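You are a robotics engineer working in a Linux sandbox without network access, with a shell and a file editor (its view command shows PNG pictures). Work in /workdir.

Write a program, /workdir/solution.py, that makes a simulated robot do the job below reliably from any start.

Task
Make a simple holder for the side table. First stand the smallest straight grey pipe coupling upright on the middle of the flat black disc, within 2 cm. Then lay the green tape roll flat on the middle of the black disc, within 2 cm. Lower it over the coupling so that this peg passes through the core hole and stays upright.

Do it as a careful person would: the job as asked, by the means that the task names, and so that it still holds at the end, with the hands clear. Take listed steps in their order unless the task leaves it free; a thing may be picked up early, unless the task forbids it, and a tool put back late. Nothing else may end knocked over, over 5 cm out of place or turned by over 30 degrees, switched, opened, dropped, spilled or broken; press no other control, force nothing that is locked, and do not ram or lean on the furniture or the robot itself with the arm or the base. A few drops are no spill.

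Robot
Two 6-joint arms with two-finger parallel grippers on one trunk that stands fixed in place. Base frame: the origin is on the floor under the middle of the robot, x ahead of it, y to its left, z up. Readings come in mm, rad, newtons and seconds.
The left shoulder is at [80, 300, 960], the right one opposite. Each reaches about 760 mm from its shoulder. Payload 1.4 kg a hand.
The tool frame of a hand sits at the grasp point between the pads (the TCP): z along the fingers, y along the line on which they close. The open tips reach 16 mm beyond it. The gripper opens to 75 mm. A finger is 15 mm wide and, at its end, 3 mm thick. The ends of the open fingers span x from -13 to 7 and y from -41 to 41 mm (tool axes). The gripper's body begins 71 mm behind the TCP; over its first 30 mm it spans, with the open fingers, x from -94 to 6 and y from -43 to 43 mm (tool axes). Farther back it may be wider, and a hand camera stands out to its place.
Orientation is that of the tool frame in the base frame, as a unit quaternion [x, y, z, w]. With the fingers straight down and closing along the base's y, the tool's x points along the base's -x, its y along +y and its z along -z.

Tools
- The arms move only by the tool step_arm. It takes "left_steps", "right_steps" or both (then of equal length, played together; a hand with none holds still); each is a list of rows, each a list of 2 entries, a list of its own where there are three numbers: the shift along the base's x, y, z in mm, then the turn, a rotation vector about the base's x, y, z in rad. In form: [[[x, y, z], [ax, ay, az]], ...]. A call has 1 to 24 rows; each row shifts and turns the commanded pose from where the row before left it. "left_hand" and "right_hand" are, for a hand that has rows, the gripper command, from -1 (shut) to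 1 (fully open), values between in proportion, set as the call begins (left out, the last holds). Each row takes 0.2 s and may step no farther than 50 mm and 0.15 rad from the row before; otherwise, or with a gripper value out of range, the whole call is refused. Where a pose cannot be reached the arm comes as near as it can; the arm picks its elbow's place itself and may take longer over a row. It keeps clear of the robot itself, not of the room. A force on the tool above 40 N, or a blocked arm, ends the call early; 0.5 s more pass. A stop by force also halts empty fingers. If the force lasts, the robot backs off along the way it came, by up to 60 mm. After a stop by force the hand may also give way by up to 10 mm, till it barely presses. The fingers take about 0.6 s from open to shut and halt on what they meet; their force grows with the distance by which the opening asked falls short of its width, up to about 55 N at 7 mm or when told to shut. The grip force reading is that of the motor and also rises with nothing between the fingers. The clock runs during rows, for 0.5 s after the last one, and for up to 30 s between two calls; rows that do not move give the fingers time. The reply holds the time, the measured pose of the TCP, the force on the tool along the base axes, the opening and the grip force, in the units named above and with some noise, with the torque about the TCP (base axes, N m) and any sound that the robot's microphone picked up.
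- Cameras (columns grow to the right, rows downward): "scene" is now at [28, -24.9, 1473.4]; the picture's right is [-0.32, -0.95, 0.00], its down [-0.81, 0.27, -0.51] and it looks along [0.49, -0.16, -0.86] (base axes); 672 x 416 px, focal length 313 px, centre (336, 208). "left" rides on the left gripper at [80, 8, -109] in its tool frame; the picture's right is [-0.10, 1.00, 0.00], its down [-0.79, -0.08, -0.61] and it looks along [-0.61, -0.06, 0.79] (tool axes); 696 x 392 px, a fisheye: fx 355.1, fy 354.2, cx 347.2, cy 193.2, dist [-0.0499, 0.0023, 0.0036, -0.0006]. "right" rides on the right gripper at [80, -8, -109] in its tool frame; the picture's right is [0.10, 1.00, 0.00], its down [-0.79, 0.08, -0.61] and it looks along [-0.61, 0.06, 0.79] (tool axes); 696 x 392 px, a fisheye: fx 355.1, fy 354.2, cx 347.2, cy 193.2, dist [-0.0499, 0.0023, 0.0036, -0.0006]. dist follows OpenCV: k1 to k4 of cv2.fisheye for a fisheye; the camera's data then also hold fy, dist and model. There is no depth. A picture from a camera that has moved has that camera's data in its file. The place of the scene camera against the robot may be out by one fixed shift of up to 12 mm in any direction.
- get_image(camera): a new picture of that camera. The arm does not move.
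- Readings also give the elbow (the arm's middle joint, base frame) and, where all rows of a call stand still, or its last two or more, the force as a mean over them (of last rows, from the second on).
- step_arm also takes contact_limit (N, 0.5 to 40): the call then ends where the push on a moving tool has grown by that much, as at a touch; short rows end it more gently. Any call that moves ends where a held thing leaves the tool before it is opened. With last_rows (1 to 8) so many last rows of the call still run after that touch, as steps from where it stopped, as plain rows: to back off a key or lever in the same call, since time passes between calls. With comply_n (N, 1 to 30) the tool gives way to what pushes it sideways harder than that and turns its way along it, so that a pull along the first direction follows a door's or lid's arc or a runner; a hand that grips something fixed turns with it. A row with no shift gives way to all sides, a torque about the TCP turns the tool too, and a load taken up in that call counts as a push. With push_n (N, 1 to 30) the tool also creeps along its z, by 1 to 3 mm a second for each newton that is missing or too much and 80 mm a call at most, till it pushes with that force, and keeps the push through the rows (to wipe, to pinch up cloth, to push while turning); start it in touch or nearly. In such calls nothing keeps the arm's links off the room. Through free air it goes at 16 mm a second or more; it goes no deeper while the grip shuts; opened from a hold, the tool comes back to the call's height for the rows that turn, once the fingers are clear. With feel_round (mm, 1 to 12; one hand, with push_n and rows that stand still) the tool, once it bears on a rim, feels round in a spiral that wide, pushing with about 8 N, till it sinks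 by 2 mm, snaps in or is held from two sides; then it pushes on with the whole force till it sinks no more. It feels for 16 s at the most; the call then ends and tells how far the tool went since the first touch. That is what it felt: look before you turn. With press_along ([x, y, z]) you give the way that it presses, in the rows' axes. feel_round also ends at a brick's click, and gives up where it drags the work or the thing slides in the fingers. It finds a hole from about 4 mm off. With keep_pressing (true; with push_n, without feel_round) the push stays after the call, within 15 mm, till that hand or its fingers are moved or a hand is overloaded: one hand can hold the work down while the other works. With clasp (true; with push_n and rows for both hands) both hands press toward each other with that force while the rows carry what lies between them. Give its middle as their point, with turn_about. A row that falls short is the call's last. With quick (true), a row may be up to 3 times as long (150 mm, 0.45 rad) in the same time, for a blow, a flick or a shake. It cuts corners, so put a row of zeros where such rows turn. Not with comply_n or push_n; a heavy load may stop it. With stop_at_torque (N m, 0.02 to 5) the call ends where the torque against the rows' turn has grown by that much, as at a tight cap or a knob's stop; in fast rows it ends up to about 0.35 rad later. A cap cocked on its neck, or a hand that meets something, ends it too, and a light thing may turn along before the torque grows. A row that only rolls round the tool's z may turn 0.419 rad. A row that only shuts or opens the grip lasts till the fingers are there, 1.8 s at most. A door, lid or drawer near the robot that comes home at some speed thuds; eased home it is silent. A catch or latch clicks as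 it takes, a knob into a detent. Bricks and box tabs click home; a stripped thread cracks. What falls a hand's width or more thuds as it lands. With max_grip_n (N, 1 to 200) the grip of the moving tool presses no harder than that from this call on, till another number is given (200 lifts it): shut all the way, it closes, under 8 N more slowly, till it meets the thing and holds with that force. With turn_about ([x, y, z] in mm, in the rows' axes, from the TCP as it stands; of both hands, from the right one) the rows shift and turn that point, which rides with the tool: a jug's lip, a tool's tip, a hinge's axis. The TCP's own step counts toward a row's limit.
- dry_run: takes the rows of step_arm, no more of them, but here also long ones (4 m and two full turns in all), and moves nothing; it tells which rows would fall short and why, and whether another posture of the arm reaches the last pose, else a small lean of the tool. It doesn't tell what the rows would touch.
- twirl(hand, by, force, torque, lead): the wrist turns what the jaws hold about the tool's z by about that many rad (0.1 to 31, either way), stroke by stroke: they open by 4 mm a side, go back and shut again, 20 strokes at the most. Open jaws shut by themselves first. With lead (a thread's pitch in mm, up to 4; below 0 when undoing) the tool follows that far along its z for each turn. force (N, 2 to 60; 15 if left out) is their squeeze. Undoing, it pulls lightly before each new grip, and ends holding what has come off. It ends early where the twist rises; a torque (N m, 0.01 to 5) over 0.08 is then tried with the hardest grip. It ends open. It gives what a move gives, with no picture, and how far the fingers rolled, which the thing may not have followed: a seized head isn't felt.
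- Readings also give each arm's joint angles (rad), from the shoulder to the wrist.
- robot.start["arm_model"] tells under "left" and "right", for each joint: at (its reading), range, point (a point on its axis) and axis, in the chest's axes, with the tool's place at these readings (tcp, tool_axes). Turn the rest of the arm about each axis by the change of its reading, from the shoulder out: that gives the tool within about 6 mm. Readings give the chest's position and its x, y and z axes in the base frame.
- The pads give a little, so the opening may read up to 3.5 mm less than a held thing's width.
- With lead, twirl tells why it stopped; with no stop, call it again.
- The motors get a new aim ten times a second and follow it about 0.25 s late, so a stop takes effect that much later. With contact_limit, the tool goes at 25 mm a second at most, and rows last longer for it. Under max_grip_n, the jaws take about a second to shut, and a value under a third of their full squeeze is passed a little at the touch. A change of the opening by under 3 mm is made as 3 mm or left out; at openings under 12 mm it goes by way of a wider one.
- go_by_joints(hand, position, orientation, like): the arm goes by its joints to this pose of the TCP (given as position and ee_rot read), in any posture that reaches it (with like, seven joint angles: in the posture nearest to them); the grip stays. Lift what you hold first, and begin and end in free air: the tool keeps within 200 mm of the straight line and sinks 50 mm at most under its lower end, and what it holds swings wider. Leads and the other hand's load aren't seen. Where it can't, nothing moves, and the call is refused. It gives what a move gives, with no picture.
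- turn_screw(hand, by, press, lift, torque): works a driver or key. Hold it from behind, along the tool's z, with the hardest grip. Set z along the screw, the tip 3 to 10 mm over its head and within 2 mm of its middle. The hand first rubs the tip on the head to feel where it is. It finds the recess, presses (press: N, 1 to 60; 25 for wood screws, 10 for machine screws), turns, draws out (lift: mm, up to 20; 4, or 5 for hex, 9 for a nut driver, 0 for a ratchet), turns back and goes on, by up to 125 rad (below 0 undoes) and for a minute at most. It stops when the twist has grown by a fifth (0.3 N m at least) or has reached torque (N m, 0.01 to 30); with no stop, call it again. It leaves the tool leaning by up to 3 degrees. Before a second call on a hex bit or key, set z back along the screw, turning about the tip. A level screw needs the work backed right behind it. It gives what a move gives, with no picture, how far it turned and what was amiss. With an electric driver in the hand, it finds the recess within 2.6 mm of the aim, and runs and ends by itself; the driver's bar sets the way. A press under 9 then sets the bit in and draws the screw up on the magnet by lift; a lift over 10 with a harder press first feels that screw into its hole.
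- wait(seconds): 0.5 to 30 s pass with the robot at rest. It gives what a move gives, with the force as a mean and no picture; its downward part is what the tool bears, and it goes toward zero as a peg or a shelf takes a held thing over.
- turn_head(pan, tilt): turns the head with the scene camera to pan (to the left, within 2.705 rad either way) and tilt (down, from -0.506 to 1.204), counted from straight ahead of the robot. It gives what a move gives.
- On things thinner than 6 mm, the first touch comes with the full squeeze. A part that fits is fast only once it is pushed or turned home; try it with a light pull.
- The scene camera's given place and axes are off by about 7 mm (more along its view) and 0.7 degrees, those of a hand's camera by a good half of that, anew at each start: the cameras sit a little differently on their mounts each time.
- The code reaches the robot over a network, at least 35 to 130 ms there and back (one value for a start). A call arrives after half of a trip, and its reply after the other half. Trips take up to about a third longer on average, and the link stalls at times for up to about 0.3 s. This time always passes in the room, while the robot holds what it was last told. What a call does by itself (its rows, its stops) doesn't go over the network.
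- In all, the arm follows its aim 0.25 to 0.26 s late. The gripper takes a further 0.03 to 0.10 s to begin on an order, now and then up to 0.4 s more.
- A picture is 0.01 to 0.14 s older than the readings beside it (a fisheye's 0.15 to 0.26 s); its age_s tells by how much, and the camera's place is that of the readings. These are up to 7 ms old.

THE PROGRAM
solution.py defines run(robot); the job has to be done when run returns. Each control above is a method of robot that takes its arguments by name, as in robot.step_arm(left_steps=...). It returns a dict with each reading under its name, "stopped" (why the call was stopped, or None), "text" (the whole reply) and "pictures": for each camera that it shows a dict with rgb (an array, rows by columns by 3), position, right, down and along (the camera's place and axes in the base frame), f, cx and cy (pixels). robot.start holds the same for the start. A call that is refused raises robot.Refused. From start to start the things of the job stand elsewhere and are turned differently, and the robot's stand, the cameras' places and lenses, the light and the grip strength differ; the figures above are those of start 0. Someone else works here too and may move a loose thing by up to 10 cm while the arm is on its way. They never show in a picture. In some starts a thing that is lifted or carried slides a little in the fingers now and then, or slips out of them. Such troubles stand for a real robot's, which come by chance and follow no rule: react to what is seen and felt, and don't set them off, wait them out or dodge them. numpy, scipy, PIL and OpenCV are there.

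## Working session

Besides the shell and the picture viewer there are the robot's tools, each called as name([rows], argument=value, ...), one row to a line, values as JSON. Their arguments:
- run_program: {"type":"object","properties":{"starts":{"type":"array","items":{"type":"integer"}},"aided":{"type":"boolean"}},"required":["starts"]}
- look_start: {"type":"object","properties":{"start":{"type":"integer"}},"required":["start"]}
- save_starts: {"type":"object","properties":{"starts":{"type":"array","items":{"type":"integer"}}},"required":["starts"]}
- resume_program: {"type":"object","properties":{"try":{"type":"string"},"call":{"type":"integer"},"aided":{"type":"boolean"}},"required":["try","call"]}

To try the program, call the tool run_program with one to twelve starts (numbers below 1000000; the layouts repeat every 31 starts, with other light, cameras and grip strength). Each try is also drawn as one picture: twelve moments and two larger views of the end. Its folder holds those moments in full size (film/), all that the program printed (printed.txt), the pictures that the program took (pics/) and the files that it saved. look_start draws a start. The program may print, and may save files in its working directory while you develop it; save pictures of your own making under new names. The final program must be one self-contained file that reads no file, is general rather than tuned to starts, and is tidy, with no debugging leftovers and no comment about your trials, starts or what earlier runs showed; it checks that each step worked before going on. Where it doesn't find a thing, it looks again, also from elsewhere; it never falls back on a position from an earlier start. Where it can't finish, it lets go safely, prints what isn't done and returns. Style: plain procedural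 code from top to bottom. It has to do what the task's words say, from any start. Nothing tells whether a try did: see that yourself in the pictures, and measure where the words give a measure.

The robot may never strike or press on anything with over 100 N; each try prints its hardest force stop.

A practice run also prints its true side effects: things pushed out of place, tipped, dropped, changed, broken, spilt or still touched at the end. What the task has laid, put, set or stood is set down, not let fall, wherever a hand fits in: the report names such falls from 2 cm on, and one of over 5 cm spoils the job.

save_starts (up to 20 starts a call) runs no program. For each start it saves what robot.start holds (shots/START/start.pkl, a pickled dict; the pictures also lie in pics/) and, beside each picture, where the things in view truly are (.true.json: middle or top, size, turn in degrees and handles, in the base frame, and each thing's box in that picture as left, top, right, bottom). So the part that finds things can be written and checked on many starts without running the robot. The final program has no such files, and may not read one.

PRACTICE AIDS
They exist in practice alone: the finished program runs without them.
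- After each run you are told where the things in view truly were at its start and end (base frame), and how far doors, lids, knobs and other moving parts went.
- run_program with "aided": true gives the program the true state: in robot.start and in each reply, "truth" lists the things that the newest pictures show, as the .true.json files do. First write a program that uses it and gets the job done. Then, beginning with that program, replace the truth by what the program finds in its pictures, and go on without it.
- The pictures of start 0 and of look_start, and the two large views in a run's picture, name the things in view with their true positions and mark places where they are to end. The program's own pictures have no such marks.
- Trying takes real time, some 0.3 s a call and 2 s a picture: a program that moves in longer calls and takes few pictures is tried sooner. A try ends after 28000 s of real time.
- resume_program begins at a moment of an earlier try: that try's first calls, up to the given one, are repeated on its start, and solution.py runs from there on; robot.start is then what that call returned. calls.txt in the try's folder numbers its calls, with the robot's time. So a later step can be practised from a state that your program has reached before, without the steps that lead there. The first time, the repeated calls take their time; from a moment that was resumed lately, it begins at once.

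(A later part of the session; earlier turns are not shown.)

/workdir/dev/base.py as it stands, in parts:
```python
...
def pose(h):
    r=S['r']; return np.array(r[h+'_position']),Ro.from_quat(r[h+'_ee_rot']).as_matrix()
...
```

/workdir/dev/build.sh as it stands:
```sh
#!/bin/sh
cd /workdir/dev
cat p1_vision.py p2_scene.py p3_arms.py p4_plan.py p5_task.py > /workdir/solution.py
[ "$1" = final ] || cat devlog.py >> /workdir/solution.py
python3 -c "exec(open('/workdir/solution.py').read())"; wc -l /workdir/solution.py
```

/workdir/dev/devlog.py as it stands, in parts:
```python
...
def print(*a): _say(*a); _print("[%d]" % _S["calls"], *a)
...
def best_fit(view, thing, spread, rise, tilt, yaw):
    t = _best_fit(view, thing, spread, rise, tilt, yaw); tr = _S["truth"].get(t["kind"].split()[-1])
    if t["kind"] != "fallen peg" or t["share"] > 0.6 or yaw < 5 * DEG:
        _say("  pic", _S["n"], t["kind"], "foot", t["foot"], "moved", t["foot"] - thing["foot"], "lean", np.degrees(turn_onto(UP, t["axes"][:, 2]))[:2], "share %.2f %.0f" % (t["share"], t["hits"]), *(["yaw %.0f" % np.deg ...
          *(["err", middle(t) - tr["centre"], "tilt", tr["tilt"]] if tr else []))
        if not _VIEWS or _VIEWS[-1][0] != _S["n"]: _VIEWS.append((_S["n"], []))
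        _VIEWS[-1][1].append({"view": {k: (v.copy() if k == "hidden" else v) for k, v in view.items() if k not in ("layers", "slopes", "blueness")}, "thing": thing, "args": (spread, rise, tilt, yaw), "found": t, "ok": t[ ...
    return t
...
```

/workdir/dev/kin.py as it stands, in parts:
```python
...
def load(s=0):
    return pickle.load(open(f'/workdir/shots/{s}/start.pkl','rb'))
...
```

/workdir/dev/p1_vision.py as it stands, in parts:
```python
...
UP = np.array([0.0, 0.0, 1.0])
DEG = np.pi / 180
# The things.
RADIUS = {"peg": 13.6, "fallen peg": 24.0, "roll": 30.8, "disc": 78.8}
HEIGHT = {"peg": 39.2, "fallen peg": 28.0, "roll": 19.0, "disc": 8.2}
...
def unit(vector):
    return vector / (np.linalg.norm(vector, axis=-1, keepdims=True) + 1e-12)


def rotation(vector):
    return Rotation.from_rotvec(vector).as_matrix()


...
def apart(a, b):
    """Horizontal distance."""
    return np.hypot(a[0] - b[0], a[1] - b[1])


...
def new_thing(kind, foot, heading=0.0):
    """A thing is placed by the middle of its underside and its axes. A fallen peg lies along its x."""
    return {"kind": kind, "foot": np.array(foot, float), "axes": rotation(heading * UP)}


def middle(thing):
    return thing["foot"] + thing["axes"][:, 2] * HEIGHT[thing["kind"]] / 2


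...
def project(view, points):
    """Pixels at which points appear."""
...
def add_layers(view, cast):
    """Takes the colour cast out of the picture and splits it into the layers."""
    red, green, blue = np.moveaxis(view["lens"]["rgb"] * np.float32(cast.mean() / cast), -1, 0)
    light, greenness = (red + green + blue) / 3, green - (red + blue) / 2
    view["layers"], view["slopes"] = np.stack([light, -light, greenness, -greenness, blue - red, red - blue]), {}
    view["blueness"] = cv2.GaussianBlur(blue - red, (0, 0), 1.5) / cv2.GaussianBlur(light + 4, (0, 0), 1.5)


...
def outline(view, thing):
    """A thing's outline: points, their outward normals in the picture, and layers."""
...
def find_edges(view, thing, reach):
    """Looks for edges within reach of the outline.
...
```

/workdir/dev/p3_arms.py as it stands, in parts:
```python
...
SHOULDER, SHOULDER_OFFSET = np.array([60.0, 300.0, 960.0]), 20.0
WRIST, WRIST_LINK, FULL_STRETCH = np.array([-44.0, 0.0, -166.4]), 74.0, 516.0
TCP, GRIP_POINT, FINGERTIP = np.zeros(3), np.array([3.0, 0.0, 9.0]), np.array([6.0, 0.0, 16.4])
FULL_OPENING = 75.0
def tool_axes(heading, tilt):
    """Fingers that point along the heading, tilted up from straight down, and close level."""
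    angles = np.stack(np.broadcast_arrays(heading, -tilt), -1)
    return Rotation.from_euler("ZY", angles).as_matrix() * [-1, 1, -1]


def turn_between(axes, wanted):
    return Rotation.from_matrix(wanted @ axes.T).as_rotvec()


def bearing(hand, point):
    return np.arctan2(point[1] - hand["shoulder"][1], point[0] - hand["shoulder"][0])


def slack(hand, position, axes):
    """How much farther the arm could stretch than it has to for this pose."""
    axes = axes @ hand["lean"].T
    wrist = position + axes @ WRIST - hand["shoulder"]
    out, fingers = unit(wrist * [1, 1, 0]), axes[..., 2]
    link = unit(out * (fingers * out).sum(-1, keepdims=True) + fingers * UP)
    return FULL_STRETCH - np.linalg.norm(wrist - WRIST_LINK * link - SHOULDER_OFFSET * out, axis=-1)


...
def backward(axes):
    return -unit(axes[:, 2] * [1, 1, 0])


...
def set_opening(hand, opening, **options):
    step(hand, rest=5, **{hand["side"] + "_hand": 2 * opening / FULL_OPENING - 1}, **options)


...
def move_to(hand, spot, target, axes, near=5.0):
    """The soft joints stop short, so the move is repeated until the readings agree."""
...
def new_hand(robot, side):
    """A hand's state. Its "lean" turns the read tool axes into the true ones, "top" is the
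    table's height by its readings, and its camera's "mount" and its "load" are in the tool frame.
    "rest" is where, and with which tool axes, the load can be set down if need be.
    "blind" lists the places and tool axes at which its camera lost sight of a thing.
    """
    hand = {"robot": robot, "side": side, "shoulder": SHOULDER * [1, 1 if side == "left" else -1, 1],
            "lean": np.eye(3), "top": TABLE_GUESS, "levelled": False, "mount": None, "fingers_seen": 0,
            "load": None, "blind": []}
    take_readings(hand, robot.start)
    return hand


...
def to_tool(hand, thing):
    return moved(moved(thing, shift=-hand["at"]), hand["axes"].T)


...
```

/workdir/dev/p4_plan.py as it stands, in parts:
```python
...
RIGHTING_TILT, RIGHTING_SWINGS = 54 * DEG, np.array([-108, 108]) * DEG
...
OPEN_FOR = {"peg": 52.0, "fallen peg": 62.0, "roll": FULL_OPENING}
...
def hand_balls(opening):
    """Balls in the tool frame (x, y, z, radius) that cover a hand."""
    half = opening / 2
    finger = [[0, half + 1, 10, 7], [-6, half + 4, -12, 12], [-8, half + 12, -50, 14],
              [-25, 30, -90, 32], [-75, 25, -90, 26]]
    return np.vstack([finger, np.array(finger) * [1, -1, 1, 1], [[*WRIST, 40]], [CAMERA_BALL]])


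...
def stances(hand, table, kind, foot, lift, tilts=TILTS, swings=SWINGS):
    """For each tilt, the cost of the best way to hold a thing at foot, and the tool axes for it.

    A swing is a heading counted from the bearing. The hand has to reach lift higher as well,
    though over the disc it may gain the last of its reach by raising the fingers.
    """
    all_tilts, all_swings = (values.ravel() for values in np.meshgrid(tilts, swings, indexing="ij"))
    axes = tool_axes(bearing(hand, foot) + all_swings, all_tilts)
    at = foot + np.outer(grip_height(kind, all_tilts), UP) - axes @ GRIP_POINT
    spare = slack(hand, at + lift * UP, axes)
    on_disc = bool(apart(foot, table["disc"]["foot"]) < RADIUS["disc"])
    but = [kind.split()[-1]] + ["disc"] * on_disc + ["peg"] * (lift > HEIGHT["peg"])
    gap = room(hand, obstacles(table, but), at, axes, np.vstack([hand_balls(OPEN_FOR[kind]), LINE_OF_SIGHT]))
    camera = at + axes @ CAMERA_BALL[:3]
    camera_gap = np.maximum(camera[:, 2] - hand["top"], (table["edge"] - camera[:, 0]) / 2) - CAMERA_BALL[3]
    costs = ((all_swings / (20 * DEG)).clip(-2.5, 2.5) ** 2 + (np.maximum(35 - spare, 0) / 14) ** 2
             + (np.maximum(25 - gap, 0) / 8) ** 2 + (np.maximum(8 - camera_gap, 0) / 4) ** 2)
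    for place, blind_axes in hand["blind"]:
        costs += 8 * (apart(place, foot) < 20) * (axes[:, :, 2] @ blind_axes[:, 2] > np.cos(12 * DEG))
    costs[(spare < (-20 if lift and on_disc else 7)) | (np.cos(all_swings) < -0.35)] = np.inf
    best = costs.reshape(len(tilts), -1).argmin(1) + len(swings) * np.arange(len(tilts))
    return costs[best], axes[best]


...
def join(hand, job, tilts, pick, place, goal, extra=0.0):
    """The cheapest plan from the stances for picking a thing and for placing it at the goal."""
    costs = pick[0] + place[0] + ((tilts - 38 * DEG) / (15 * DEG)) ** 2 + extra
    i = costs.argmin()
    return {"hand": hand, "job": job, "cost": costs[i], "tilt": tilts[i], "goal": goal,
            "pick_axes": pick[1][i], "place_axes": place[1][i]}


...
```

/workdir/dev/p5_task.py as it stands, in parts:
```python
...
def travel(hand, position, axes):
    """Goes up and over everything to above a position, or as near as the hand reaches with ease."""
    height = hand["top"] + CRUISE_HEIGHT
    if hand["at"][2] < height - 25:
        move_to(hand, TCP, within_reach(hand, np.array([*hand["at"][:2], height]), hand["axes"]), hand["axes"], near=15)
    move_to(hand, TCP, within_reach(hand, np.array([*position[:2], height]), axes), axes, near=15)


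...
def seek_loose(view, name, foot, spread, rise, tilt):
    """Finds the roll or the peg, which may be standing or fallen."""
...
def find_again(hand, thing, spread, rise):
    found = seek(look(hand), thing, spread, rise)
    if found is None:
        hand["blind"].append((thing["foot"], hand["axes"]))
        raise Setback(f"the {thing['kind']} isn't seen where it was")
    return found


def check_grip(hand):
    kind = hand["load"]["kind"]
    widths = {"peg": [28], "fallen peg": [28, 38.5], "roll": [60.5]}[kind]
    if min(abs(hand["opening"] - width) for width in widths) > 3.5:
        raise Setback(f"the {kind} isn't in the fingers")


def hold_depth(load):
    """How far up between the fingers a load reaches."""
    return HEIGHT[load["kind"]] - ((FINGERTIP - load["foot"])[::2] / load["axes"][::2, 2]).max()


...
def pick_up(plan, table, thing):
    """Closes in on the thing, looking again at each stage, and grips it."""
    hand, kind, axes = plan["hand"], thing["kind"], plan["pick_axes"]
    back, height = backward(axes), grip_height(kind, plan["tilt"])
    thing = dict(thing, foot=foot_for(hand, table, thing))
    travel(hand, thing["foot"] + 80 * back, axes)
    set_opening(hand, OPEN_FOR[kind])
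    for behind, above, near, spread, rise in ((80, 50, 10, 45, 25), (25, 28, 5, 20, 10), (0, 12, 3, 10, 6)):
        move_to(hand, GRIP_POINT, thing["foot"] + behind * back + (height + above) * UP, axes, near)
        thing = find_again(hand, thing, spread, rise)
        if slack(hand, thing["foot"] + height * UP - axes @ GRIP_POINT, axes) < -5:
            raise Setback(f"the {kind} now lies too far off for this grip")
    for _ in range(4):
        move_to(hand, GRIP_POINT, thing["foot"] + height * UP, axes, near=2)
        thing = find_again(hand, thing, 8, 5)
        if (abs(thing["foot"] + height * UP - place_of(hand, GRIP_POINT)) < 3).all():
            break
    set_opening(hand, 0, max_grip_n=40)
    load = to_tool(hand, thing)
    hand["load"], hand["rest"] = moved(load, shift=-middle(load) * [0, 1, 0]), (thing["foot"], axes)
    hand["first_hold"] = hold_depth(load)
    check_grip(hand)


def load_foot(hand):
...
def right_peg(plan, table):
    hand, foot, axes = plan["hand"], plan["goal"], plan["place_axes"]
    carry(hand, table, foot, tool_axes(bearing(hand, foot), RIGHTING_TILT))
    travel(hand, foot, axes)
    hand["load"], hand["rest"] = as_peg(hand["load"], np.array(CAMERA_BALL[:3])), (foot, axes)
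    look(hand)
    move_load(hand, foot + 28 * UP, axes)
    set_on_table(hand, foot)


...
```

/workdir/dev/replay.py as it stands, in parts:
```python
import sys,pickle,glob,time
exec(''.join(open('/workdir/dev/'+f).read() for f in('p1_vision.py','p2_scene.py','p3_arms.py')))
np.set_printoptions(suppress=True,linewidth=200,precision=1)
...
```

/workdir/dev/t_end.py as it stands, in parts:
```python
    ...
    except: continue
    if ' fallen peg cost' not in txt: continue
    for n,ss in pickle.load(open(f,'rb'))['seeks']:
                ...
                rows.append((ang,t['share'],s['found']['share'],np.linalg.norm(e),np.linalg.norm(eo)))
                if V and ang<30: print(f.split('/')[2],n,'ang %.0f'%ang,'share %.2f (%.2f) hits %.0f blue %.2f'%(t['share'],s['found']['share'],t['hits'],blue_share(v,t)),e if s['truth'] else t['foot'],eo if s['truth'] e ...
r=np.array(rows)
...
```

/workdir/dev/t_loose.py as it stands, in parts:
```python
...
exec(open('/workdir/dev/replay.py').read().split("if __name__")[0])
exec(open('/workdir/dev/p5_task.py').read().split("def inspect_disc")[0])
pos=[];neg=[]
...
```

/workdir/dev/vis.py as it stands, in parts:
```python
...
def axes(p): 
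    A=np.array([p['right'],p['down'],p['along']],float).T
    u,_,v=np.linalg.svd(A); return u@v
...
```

View /tmp/m.png

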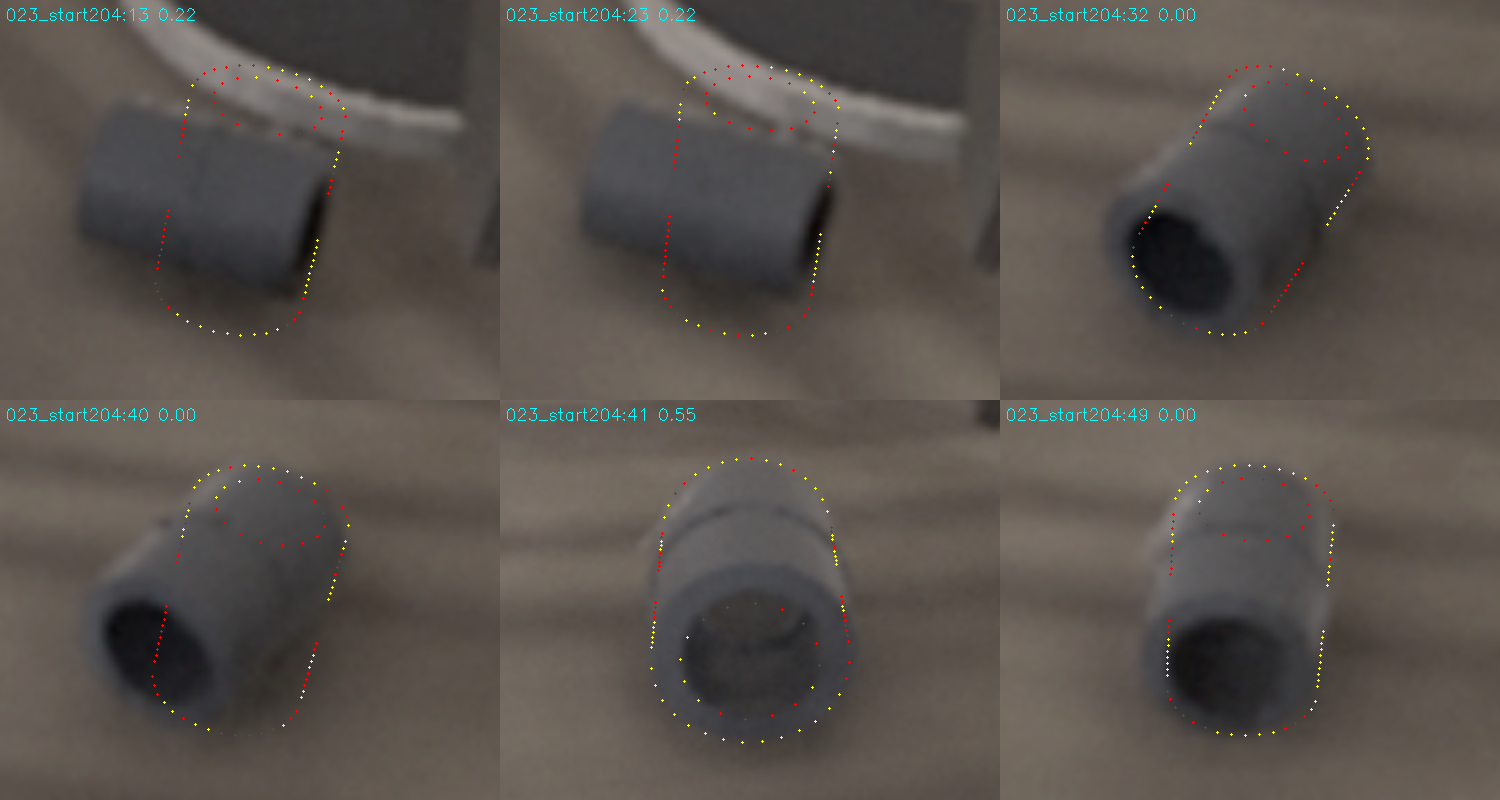

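```bash
cd /workdir/dev; cat replay.py | head -20; cat > t_over.py <<'E'
# overhead views of fallen pegs: re-run seek_loose with the current code
import sys,pickle,glob,time
src=''.join(open('/workdir/dev/'+f).read() for f in('p1_vision.py','p2_scene.py','p3_arms.py','p4_plan.py','p5_task.py'))
exec(src)
np.set_printoptions(suppress=True,linewidth=200,precision=1)
ims=[]
for f in sorted(glob.glob('../runs/0*/log.pkl')):
    try: txt=open(f.replace('log.pkl','dev.txt')).read()
    except: continue
    if ' fallen peg cost' not in txt: continue
    for n,ss in pickle.load(open(f,'rb'))['seeks']:
        fs=[s for s in ss if s['thing']['kind']=='fallen peg' and len(s['args'])==4 and s['args'][3]>5*DEG and s['args'][0]<100]
        if not fs: continue
        s=fs[0];v=s['view'];add_layers(v,s['cast']);t0=time.time()
        t=seek_loose(v,'peg',s['thing']['foot'],s['args'][0],8,3*DEG)
        tr=s['truth']
        if t is None: print(f.split('/')[2],n,'none');t=dict(s['found'],share=0)
        yaw=np.degrees(np.arctan2(*t['axes'][1::-1,0]))%180
        print(f.split('/')[2],n,t['kind'],'share %.2f'%t['share'],'yaw %.0f'%yaw,'err',middle(t)-tr['centre'] if tr else None,{k:tr[k] for k in tr if k in('tilt','turn','yaw')} if tr else '','%.1fs'%(time.time()-t0))
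        px=project(v,outline(v,t)[0]);p,_,o,_=find_edges(v,t,2);good=project(v,p[abs(o)<.9])
        c=(px.min(0)+px.max(0))/2;half=max((px.max(0)-px.min(0)))*.62+6;z=150/half
        M=np.array([[-z,0,150+z*c[0]],[0,-z,150+z*c[1]]])
        im=cv2.warpAffine(np.clip((v['lens']['rgb'][...,::-1]/255.)**.7*300,0,255).astype(np.uint8),M,(300,300),flags=cv2.INTER_CUBIC)
        for q in px:cv2.circle(im,tuple((M@[*q,1]).round().astype(int).tolist()),1,(0,0,255),-1)
        for q in good:cv2.circle(im,tuple((M@[*q,1]).round().astype(int).tolist()),1,(0,255,255),-1)
        cv2.putText(im,'%s:%d %.2f'%(f.split('/')[2],n,t['share']),(5,20),0,.5,(255,255,0),1);ims.append(im)
while len(ims)%6: ims.append(ims[0]*0)
cv2.imwrite('/tmp/m.png',np.vstack([np.hstack(ims[i:i+6]) for i in range(0,len(ims),6)]))
E
python3 t_over.py
```

```text
import sys,pickle,glob,time
exec(''.join(open('/workdir/dev/'+f).read() for f in('p1_vision.py','p2_scene.py','p3_arms.py')))
np.set_printoptions(suppress=True,linewidth=200,precision=1)
def seeks(run):
    for n,ss in pickle.load(open(run+'/log.pkl','rb'))['seeks']:
        for s in ss:
            add_layers(s['view'],s['cast']); s['n']=n
            yield s
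            del s['view']['layers'], s['view']['slopes'], s['view']['blueness']
if __name__=='__main__':
  out=[]
  for run in sys.argv[1:]:
    for s in seeks(run):
        t0=time.time();t=best_fit(s['view'],s['thing'],*(*s['args'],DEG)[:4]);o=s['found'];dt=time.time()-t0
        e=lambda t:middle(t)-s['truth']['centre'] if s['truth'] else np.zeros(3)+999
        there=np.linalg.norm(e(t))<24
        out.append((t['kind']+('S' if t.get('sunk') else ''),there,t['share'],t['hits'],dt))
        if (np.linalg.norm(middle(t)-middle(o))>2 and (there or s['ok'])) or (there and t['share']<.62) or (not there and t['share']>.4):
            print(run[-11:],s['n'],t['kind'],s['args'][:2],'old',s['ok'],e(o),'%.2f'%o['share'],'new',e(t),'%.2f'%t['share'],t['hits'],np.degrees(turn_onto(UP,t['axes'][:,2]))[:2])
  for k in('disc','peg','pegS','roll'):
010_start13 4 fallen peg share 0.72 yaw 42 err [-1.3 -5.4  0.6] {'yaw': 122.0, 'tilt': 92} 1.8s
010_start13 8 fallen peg share 0.69 yaw 42 err [-2.5 -5.5  1.7] {'yaw': 122.0, 'tilt': 92} 1.8s
010_start13 13 fallen peg share 0.68 yaw 42 err [-1.  -5.3  0.5] {'yaw': 122.0, 'tilt': 92} 1.8s
010_start13 17 fallen peg share 0.64 yaw 42 err [-1.2 -5.8  0.5] {'yaw': 122.0, 'tilt': 92} 1.8s
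010_start13 26 fallen peg share 0.81 yaw 134 err [-2.3  0.4  7.8] {'yaw': -153.0, 'tilt': 92} 1.8s
012_start30 17 fallen peg share 0.83 yaw 20 err [-3.2  6.9  4.2] {'yaw': -77.0, 'tilt': 88} 2.7s
019_start25 12 fallen peg share 0.65 yaw 69 err [ 6.2  9.  -6.8] {'yaw': 156.0, 'tilt': 88} 1.8s
019_start25 13 fallen peg share 0.66 yaw 62 err [-1.7 15.3 -6.1] {'yaw': 156.0, 'tilt': 88} 1.9s
019_start25 16 fallen peg share 0.81 yaw 67 err [-2.8  9.8 -0.4] {'yaw': 156.0, 'tilt': 88} 1.8s
019_start25 26 none
019_start25 26 fallen peg share 0.00 yaw 135 err [ 24.1   2.6 -19.9] {'yaw': -127.0, 'tilt': 88} 1.8s
019_start25 27 fallen peg share 0.69 yaw 137 err [  3.7  16.1 -11.1] {'yaw': -127.0, 'tilt': 88} 1.9s
022_start204 43 fallen peg share 0.64 yaw 133 err None  2.2s
022_start204 48 fallen peg share 0.62 yaw 139 err None  1.9s
022_start204 56 fallen peg share 0.68 yaw 84 err None  2.1s
022_start204 59 fallen peg share 0.76 yaw 85 err None  1.8s
022_start204 62 fallen peg share 0.79 yaw 83 err None  1.9s
022_start204 65 fallen peg share 0.76 yaw 83 err None  1.8s
022_start204 68 fallen peg share 0.72 yaw 84 err None  1.8s
022_start204 71 fallen peg share 0.81 yaw 84 err None  2.2s
023_start204 13 fallen peg share 0.65 yaw 131 err [5.5 4.6 2.4] {'yaw': -143.0, 'tilt': 91} 2.0s
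023_start204 18 fallen peg share 0.67 yaw 149 err [ 8.2 14.7 -2.3] {'yaw': -143.0, 'tilt': 91} 1.9s
023_start204 23 fallen peg share 0.74 yaw 125 err [ 7.1  7.1 -0.6] {'yaw': -143.0, 'tilt': 91} 1.9s
023_start204 36 fallen peg share 0.69 yaw 160 err [16.7  4.2 -8.6] {'yaw': -108.0, 'tilt': 91} 2.2s
023_start204 40 fallen peg share 0.76 yaw 158 err [ 23.1   4.9 -12.5] {'yaw': -108.0, 'tilt': 91} 2.0s
023_start204 49 fallen peg share 0.80 yaw 5 err [-1.8  2.5  4.3] {'yaw': -86.0, 'tilt': 91} 2.7s
```

View /tmp/m.png

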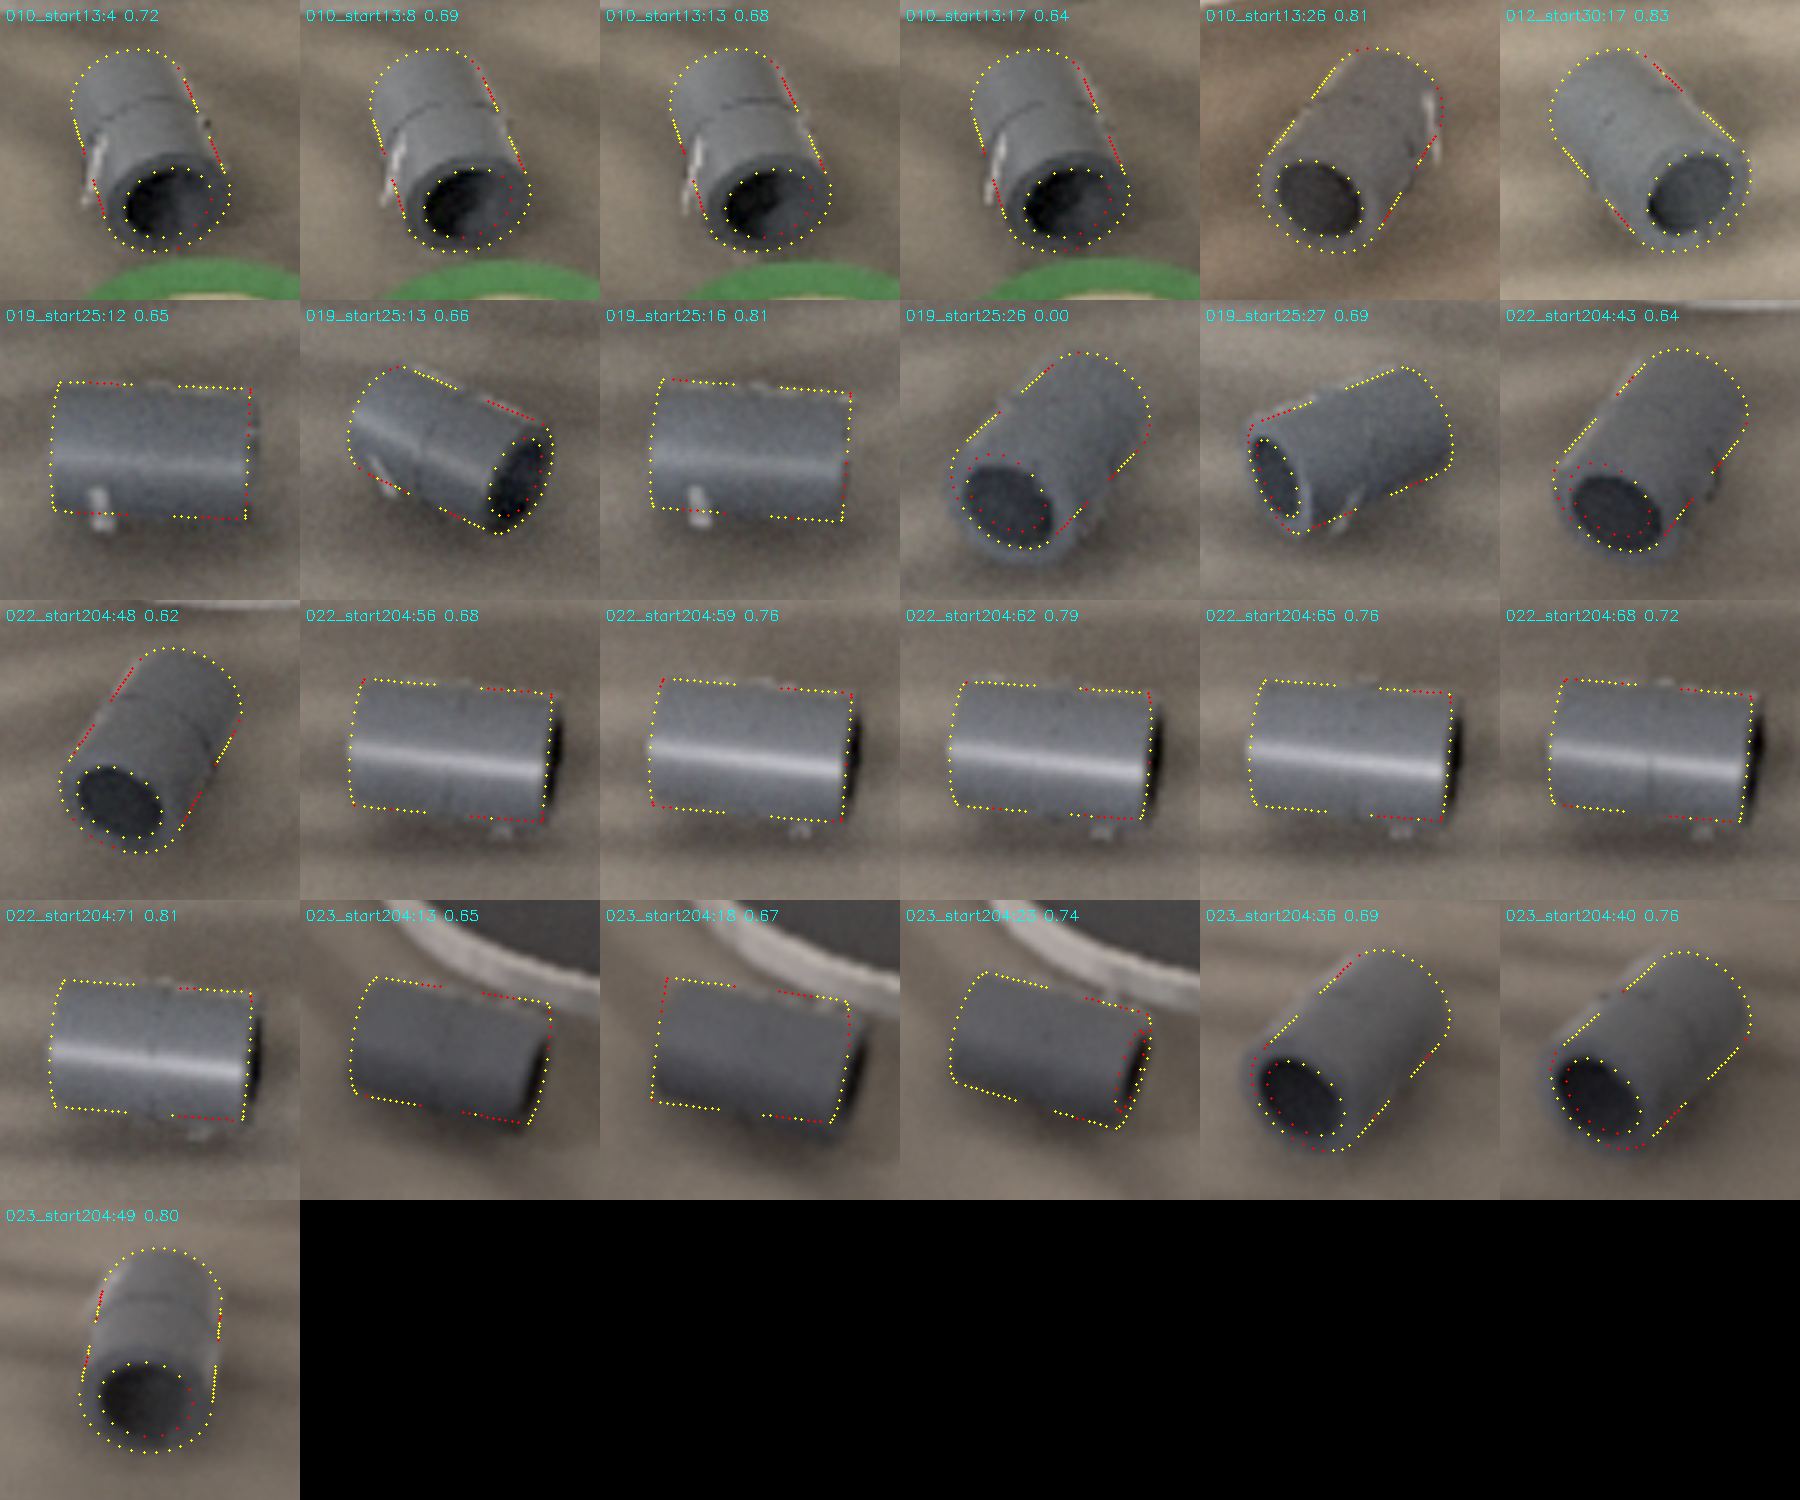

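```bash
cd /workdir/dev; python3 - <<'E'
import re
def sub(f,a,b):
    s=open(f).read(); assert s.count(a)==1,(f,a,s.count(a)); open(f,'w').write(s.replace(a,b))
sub('p3_arms.py','''WRIST, WRIST_LINK, FULL_STRETCH = np.array([-44.0, 0.0, -166.4]), 74.0, 516.0
''','''UPPER_ARM, FOREARM, WRIST_LINK = 264.0, 252.0, 74.0
WRIST, MOST_BEND = np.array([-44.0, 0.0, -166.4]), 1.776
''')
sub('p3_arms.py','''    """How much farther the arm could stretch than it has to for this pose."""
''','''    """How much farther the hand could go from this pose before the elbow or the wrist is at its limit."""
''')
sub('p3_arms.py','''    return FULL_STRETCH - np.linalg.norm(wrist - WRIST_LINK * link - SHOULDER_OFFSET * out, axis=-1)
''','''    span = wrist - WRIST_LINK * link - SHOULDER_OFFSET * out
    stretch = np.linalg.norm(span, axis=-1)
    droop = np.arccos(np.clip((stretch ** 2 + FOREARM ** 2 - UPPER_ARM ** 2) / (2 * stretch * FOREARM), -1, 1))
    bend = np.arccos(-span[..., 2] / stretch) - droop - np.arctan2((link * out).sum(-1), -link[..., 2])
    return np.minimum(UPPER_ARM + FOREARM - stretch, 300 * (MOST_BEND - bend))
''')
sub('p3_arms.py','''    return -unit(axes[:, 2] * [1, 1, 0])''','''    return -unit(axes[..., 2] * [1, 1, 0])''')
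sub('p3_arms.py','''    "blind" lists the places and tool axes at which its camera lost sight of a thing.''','''    "failed" lists the places and tool axes at which a step didn't work out.''')
sub('p3_arms.py','"blind": []','"failed": []')
sub('p4_plan.py','''    spare = slack(hand, at + lift * UP, axes)
''','''    spare = np.minimum(slack(hand, at + lift * UP, axes), slack(hand, at + 50 * UP + 80 * backward(axes), axes))
''')
sub('p4_plan.py','''    for place, blind_axes in hand["blind"]:
        costs += 8 * (apart(place, foot) < 20) * (axes[:, :, 2] @ blind_axes[:, 2] > np.cos(12 * DEG))''','''    for place, failed_axes in hand["failed"]:
        costs += 8 * (apart(place, foot) < 20) * (axes[:, :, 2] @ failed_axes[:, 2] > np.cos(12 * DEG))''')
sub('p5_task.py','''        hand["blind"].append((thing["foot"], hand["axes"]))
''','')
sub('p5_task.py','hand["blind"]','hand["failed"]')
sub('p5_task.py','''    """Closes in on the thing, looking again at each stage, and grips it."""
''','''    """Closes in on the thing, looking again at each stage, and grips it.

    The stance counts as failed until the grip holds. The shutting fingers turn a fallen peg square to them.
    """
''')
sub('p5_task.py','''    travel(hand, thing["foot"] + 80 * back, axes)
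    set_opening(hand, OPEN_FOR[kind])
''','''    hand["failed"].append((thing["foot"], axes))
    travel(hand, thing["foot"] + 80 * back, axes)
    set_opening(hand, OPEN_FOR[kind])
''')
sub('p5_task.py','''    set_opening(hand, 0, max_grip_n=40)
    load = to_tool(hand, thing)
''','''    set_opening(hand, 0, max_grip_n=40)
    if kind == "fallen peg":
        thing = new_thing(kind, thing["foot"], np.arctan2(back[1], back[0]) + 90 * DEG * (hand["opening"] > 34))
    load = to_tool(hand, thing)
''')
sub('p5_task.py','''    hand["first_hold"] = hold_depth(load)
    check_grip(hand)
''','''    hand["first_hold"] = hold_depth(load)
    check_grip(hand)
    hand["failed"].pop()
''')
E
grep -n "FULL_STRETCH" p*.py; cat > t_turn.py <<'E'
exec(''.join(open('/workdir/dev/'+f).read() for f in('p1_vision.py','p2_scene.py','p3_arms.py','p4_plan.py','p5_task.py')))
np.set_printoptions(suppress=True,linewidth=200,precision=0)
hand={'shoulder':SHOULDER,'lean':np.eye(3)}
for goal in ([550,200,860],[550,100,860],[550,350,860],[510,250,860]):
  goal=np.array(goal,float);b=bearing(hand,goal)
  for sw in RIGHTING_SWINGS:
    a0,a1=tool_axes(b,RIGHTING_TILT),tool_axes(b+sw,RIGHTING_TILT-90*DEG)
    way=rotation(np.linspace(0,1,9)[:,None]*turn_between(a0,a1))@a0
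    balls=hand_balls(28)
    low=(np.einsum('nij,bj->nbi',way,balls[:,:3])[...,2]-balls[:,3]).min(1)
    print(goal,round(sw/DEG),'turn %.0f'%(np.linalg.norm(turn_between(a0,a1))/DEG),'low',low)
    for h in (60,80,135): print('    ',h,slack(hand,goal+h*UP,way))
E
python3 t_turn.py
```

```text
[550. 200. 860.] -108 turn 131 low [-13. -16. -19. -21. -22. -22. -21. -18. -15.]
     60 [176. 146. 116.  90.  69.  52.  42.  38.  40.]
     80 [167. 137. 107.  81.  60.  44.  34.  31.  34.]
     135 [139. 108.  79.  53.  33.  18.  10.   4.   5.]
[550. 200. 860.] 108 turn 131 low [-13. -16. -19. -21. -22. -22. -21. -18. -15.]
     60 [176. 146. 116.  90.  69.  52.  42.  38.  40.]
     80 [167. 137. 107.  81.  60.  44.  34.  31.  34.]
     135 [139. 108.  79.  53.  33.  18.  10.   4.   5.]
[550. 100. 860.] -108 turn 131 low [-13. -16. -19. -21. -22. -22. -21. -18. -15.]
     60 [149. 119.  90.  64.  42.  26.  16.  12.  14.]
     80 [141. 111.  81.  55.  34.  18.   8.   5.   8.]
     135 [115.  84.  54.  29.   8.  -7. -24. -41. -53.]
[550. 100. 860.] 108 turn 131 low [-13. -16. -19. -21. -22. -22. -21. -18. -15.]
     60 [149. 119.  90.  64.  42.  26.  16.  12.  14.]
     80 [141. 111.  81.  55.  34.  18.   8.   5.   8.]
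     135 [115.  84.  54.  29.   8.  -7. -24. -41. -53.]
[550. 350. 860.] -108 turn 131 low [-13. -16. -19. -21. -22. -22. -21. -18. -15.]
     60 [183. 152. 123.  97.  75.  59.  49.  45.  47.]
     80 [174. 143. 114.  88.  67.  51.  41.  38.  41.]
     135 [146. 114.  85.  59.  39.  25.  16.  14.  18.]
[550. 350. 860.] 108 turn 131 low [-13. -16. -19. -21. -22. -22. -21. -18. -15.]
     60 [183. 152. 123.  97.  75.  59.  49.  45.  47.]
     80 [174. 143. 114.  88.  67.  51.  41.  38.  41.]
     135 [146. 114.  85.  59.  39.  25.  16.  14.  18.]
[510. 250. 860.] -108 turn 131 low [-13. -16. -19. -21. -22. -22. -21. -18. -15.]
     60 [218. 188. 158. 132. 111.  94.  84.  80.  82.]
     80 [209. 178. 148. 122. 101.  86.  76.  72.  75.]
     135 [177. 146. 117.  92.  72.  57.  49.  47.  52.]
[510. 250. 860.] 108 turn 131 low [-13. -16. -19. -21. -22. -22. -21. -18. -15.]
     60 [218. 188. 158. 132. 111.  94.  84.  80.  82.]
     80 [209. 178. 148. 122. 101.  86.  76.  72.  75.]
     135 [177. 146. 117.  92.  72.  57.  49.  47.  52.]
```

```bash
cd /workdir/dev; python3 - <<'E'
def sub(f,a,b):
    s=open(f).read(); assert s.count(a)==1,(f,a,s.count(a)); open(f,'w').write(s.replace(a,b))
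sub('p5_task.py','''    travel(hand, foot, axes)
    hand["load"], hand["rest"] = as_peg''','''    move_to(hand, TCP, np.array([*foot[:2], max(hand["at"][2], foot[2] + 65)]), axes, near=12)
    hand["load"], hand["rest"] = as_peg''')
E
./build.sh; sed -n 1,5p ../runs/022_start204/calls.txt; grep -n -E "^PLAN|^Setback|call [0-9]+$" ../runs/022_start204/dev.txt | head -30
```

```text
1362 /workdir/solution.py
1 1.8 s step_arm
2 3.9 s step_arm
3 5.7 s step_arm
4 7.9 s step_arm
5 9.1 s turn_head
22:PLAN left stand peg cost 2.8 tilt 62 [543. 135.] -> [721.  66.]
23:pick_up call 19
31:Setback: the peg isn't seen where it was.
44:PLAN left stand peg cost 2.9 tilt 62 [528.  53.] -> [722.  67.]
45:pick_up call 40
60:carry call 58
66:Setback: the left hand was stopped: stopped in row 6 (left hand): the held thing left the tool; the commanded pose is now the measured one.
67:recover call 63
68:let_go call 66
91:PLAN left right fallen peg cost 22.8 tilt 54 [659.  91.] -> [550. 200.]
92:pick_up call 84
99:Setback: the fallen peg isn't seen where it was.
119:PLAN left right fallen peg cost 21.3 tilt 54 [656.  92.] -> [550. 200.]
120:pick_up call 108
130:Setback: the fallen peg isn't seen where it was.
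150:PLAN left shift fallen peg cost 29.1 tilt 54 [661.  91.] -> [589. 150.]
151:pick_up call 136
163:carry call 151
172:lower call 159
191:let_go call 177
212:PLAN left right fallen peg cost 9.8 tilt 54 [611. 144.] -> [550. 200.]
213:pick_up call 192
221:Setback: the fallen peg isn't seen where it was.
238:PLAN left right fallen peg cost 16.9 tilt 54 [594. 148.] -> [549. 200.]
239:pick_up call 213
255:carry call 232
262:Setback: the left hand was stopped: stopped in row 23 (left hand): the held thing left the tool; the commanded pose is now the measured one.
263:recover call 238
264:let_go call 241
282:PLAN left right fallen peg cost 13.6 tilt 54 [527. 340.] -> [547. 200.]
```

resume_program(try="022_start204", call=70, aided=true)

```text
start 204: the program ran to its end; ended at 531 s after 313 calls; force stops 0; side effects: coupling tipped; picture: runs/027_start204/film.png
truly, at the start (base frame, mm): pipe coupling middle [544.0, 145.0, 880.0], turned -34.0 degrees; reactor disc middle [735.0, 75.0, 863.0], turned -3.0 degrees; insulating tape middle [563.0, -114.0, 869.0], turned -12.0 degrees; thread tape middle [772.0, -200.0, 868.0], turned -180.0 degrees
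truly, at the end (base frame, mm): pipe coupling middle [726.0, 78.0, 886.0], turned -82.0 degrees; reactor disc middle [735.0, 75.0, 863.0], turned -3.0 degrees; insulating tape middle [729.0, 77.0, 876.0], turned -12.0 degrees
[16] PLAN right right fallen peg cost 7.5 tilt 54 [623. -15.] -> [ 551. -300.]
[79] PLAN right shift peg cost 2.9 tilt 38 [ 556. -290.] -> [527.   0.]
[98] Setback: the right hand was stopped: stopped in row 2 (right hand): the held thing left the tool; the commanded pose is now the measured one.
[116] PLAN right shift peg cost 2.9 tilt 38 [ 558. -283.] -> [526.   0.]
[174] PLAN left stand peg cost 2.9 tilt 62 [526.   2.] -> [722.  66.]
[234] PLAN left thread roll cost 7.5 tilt 58 [ 563. -109.] -> [724.  70.]
[313] Done: the coupling stands on the middle of the disc, with the roll around it.
[313] cpu 39 pics 53
```

```bash
cd /workdir/runs; for r in 012_start30 019_start25 022_start208 012_start31 019_start22 015_start59; do echo == $r; grep -n -E "^PLAN|^Setback|(recover|let_go|pick_up) call [0-9]+$" $r/dev.txt | head -9 | cut -c1-120; done
```

```text
== 012_start30
23:PLAN left stand peg cost 0.0 tilt 40 [661. 257.] -> [559.  -9.]
24:pick_up call 20
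32:Setback: the peg isn't seen where it was.
47:PLAN left stand peg cost 0.0 tilt 40 [663. 311.] -> [559. -10.]
48:pick_up call 43
71:Setback: the left hand was stopped: stopped in row 6 (left hand): the held thing left the tool; the commanded pose is
72:recover call 68
73:let_go call 71
93:PLAN left right fallen peg cost 8.7 tilt 54 [545. 276.] -> [558. 200.]
== 019_start25
23:PLAN left stand peg cost 4.4 tilt 60 [664. 288.] -> [659. -49.]
24:pick_up call 20
46:Setback: the left hand was stopped: stopped in row 3 (left hand): the held thing left the tool; the commanded pose is
47:recover call 44
48:let_go call 47
77:PLAN left right fallen peg cost 14.9 tilt 54 [587. 183.] -> [550. 150.]
78:pick_up call 66
81:Setback: the left hand can't reach far enough.
96:PLAN left shift fallen peg cost 23.0 tilt 38 [587. 179.] -> [548. 200.]
== 022_start208
23:PLAN left stand peg cost 1.0 tilt 52 [602. 130.] -> [598. -72.]
24:pick_up call 20
32:Setback: the peg isn't seen where it was.
46:PLAN right stand peg cost 0.4 tilt 48 [567.  90.] -> [598. -71.]
48:pick_up call 43
68:Setback: the right hand was stopped: stopped in row 4 (right hand): the held thing left the tool; the commanded pose 
69:recover call 65
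70:let_go call 68
120:Setback: the peg isn't found.
== 012_start31
23:PLAN left stand peg cost 0.4 tilt 46 [643.  60.] -> [ 540. -106.]
24:pick_up call 20
32:Setback: the peg isn't seen where it was.
47:PLAN left stand peg cost 0.3 tilt 46 [628. 118.] -> [ 538. -107.]
48:pick_up call 43
71:Setback: the left hand was stopped: stopped in row 4 (left hand): the held thing left the tool; the commanded pose is
72:recover call 68
73:let_go call 71
89:PLAN left stand peg cost 0.3 tilt 46 [603.  75.] -> [ 537. -106.]
== 019_start22
23:PLAN left stand peg cost 1.1 tilt 54 [602. 131.] -> [598. -72.]
24:pick_up call 20
43:Setback: the left hand was stopped: stopped in row 3 (left hand): the held thing left the tool; the commanded pose is
44:recover call 41
45:let_go call 44
62:PLAN left stand peg cost 1.1 tilt 54 [576. 143.] -> [598. -71.]
63:pick_up call 60
111:let_go call 105
128:PLAN right thread roll cost 0.0 tilt 38 [ 575. -321.] -> [595. -73.]
== 015_start59
22:PLAN left stand peg cost 0.4 tilt 46 [574. 261.] -> [655.  83.]
23:pick_up call 19
47:Setback: the left hand was stopped: stopped in row 4 (left hand): the held thing left the tool; the commanded pose is
48:recover call 45
49:let_go call 48
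64:PLAN left stand peg cost 1.4 tilt 46 [592. 178.] -> [656.  84.]
65:pick_up call 62
109:let_go call 105
127:PLAN right shift roll cost 0.6 tilt 38 [ 620. -234.] -> [577. -50.]
```

resume_program(try="022_start204", call=250, aided=true)

```text
start 204: the program ran to its end; ended at 749 s after 277 calls; force stops 0; side effects: coupling tipped; picture: runs/028_start204/film.png
truly, at the start (base frame, mm): pipe coupling middle [544.0, 145.0, 880.0], turned -34.0 degrees; reactor disc middle [735.0, 75.0, 863.0], turned -3.0 degrees; insulating tape middle [563.0, -114.0, 869.0], turned -12.0 degrees; thread tape middle [772.0, -200.0, 868.0], turned -180.0 degrees
truly, at the end (base frame, mm): pipe coupling middle [725.0, 79.0, 886.0], turned -94.0 degrees; reactor disc middle [735.0, 75.0, 863.0], turned -3.0 degrees; insulating tape middle [727.0, 78.0, 876.0], turned -4.0 degrees
[17] PLAN right right fallen peg cost 7.5 tilt 54 [623. -15.] -> [ 551. -300.]
[79] PLAN right shift peg cost 2.9 tilt 38 [ 552. -292.] -> [531.   0.]
[133] PLAN left stand peg cost 2.9 tilt 62 [538.   5.] -> [722.  66.]
[193] PLAN left thread roll cost 6.8 tilt 58 [ 562. -109.] -> [724.  71.]
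[277] Done: the coupling stands on the middle of the disc, with the roll around it.
[277] cpu 33 pics 47
```

resume_program(try="012_start30", call=74, aided=true)

```text
start 30: the program ran to its end; ended at 403 s after 228 calls; force stops 0; side effects: none; picture: runs/029_start30/film.png
truly, at the start (base frame, mm): pipe coupling middle [661.0, 253.0, 880.0], turned 8.0 degrees; reactor disc middle [558.0, -5.0, 863.0], turned -118.0 degrees; insulating tape middle [592.0, -253.0, 869.0], turned -127.0 degrees; thread tape middle [761.0, -250.0, 868.0], turned -180.0 degrees
truly, at the end (base frame, mm): pipe coupling middle [564.0, -7.0, 886.0], turned -44.0 degrees; reactor disc middle [558.0, -5.0, 863.0], turned -118.0 degrees; insulating tape middle [563.0, -8.0, 876.0], turned -101.0 degrees
[17] PLAN left right fallen peg cost 8.9 tilt 54 [545. 273.] -> [557. 300.]
[86] PLAN left stand peg cost 0.0 tilt 38 [550. 308.] -> [559. -10.]
[143] PLAN right thread roll cost 0.0 tilt 38 [ 593. -264.] -> [563. -13.]
[228] Done: the coupling stands on the middle of the disc, with the roll around it.
[228] cpu 27 pics 38
```

resume_program(try="019_start25", call=50, aided=true)

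```text
start 25: the program ran to its end; ended at 451 s after 270 calls; force stops 0; side effects: none; picture: runs/030_start25/film.png
truly, at the start (base frame, mm): pipe coupling middle [662.0, 281.0, 880.0], turned 118.0 degrees; reactor disc middle [661.0, -56.0, 863.0], turned 101.0 degrees; insulating tape middle [587.0, -248.0, 869.0], turned 130.0 degrees; thread tape middle [730.0, -211.0, 868.0], turned -180.0 degrees
truly, at the end (base frame, mm): pipe coupling middle [661.0, -54.0, 886.0], turned 64.0 degrees; reactor disc middle [661.0, -56.0, 863.0], turned 101.0 degrees; insulating tape middle [662.0, -54.0, 876.0], turned 145.0 degrees
[17] PLAN left shift fallen peg cost 23.2 tilt 38 [592. 177.] -> [551. 200.]
[77] PLAN left right fallen peg cost 8.9 tilt 54 [548. 204.] -> [547. 200.]
[143] PLAN right stand peg cost 3.5 tilt 60 [547. 202.] -> [659. -49.]
[200] PLAN right thread roll cost 1.2 tilt 54 [ 589. -247.] -> [661. -51.]
[270] Done: the coupling stands on the middle of the disc, with the roll around it.
[270] cpu 31 pics 47
```

resume_program(try="010_start13", call=1, aided=true)

```text
start 13: the program ran to its end; ended at 288 s after 216 calls; force stops 0; side effects: none; picture: runs/031_start13/film.png
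truly, at the start (base frame, mm): pipe coupling middle [531.0, 155.0, 880.0], turned -125.0 degrees; reactor disc middle [732.0, 94.0, 863.0], turned -108.0 degrees; insulating tape middle [572.0, -263.0, 869.0], turned -118.0 degrees; thread tape middle [730.0, -250.0, 868.0], turned -180.0 degrees; parts tray middle [720.0, 520.0, 915.0], turned -177.0 degrees; pipe coupling middle [691.0, 579.0, 892.0], turned -176.0 degrees; pipe elbow middle [786.0, 445.0, 883.0], turned -167.0 degrees
truly, at the end (base frame, mm): pipe coupling middle [726.0, 101.0, 886.0], turned -125.0 degrees; reactor disc middle [732.0, 94.0, 863.0], turned -108.0 degrees; insulating tape middle [725.0, 101.0, 876.0], turned -90.0 degrees
[18] PLAN left stand peg cost 2.3 tilt 60 [532. 157.] -> [724.  98.]
[80] PLAN right shift roll cost 4.2 tilt 38 [ 572. -270.] -> [ 533. -150.]
[142] PLAN left thread roll cost 4.4 tilt 58 [ 543. -154.] -> [725. 100.]
[216] Done: the coupling stands on the middle of the disc, with the roll around it.
[216] cpu 29 pics 37
```

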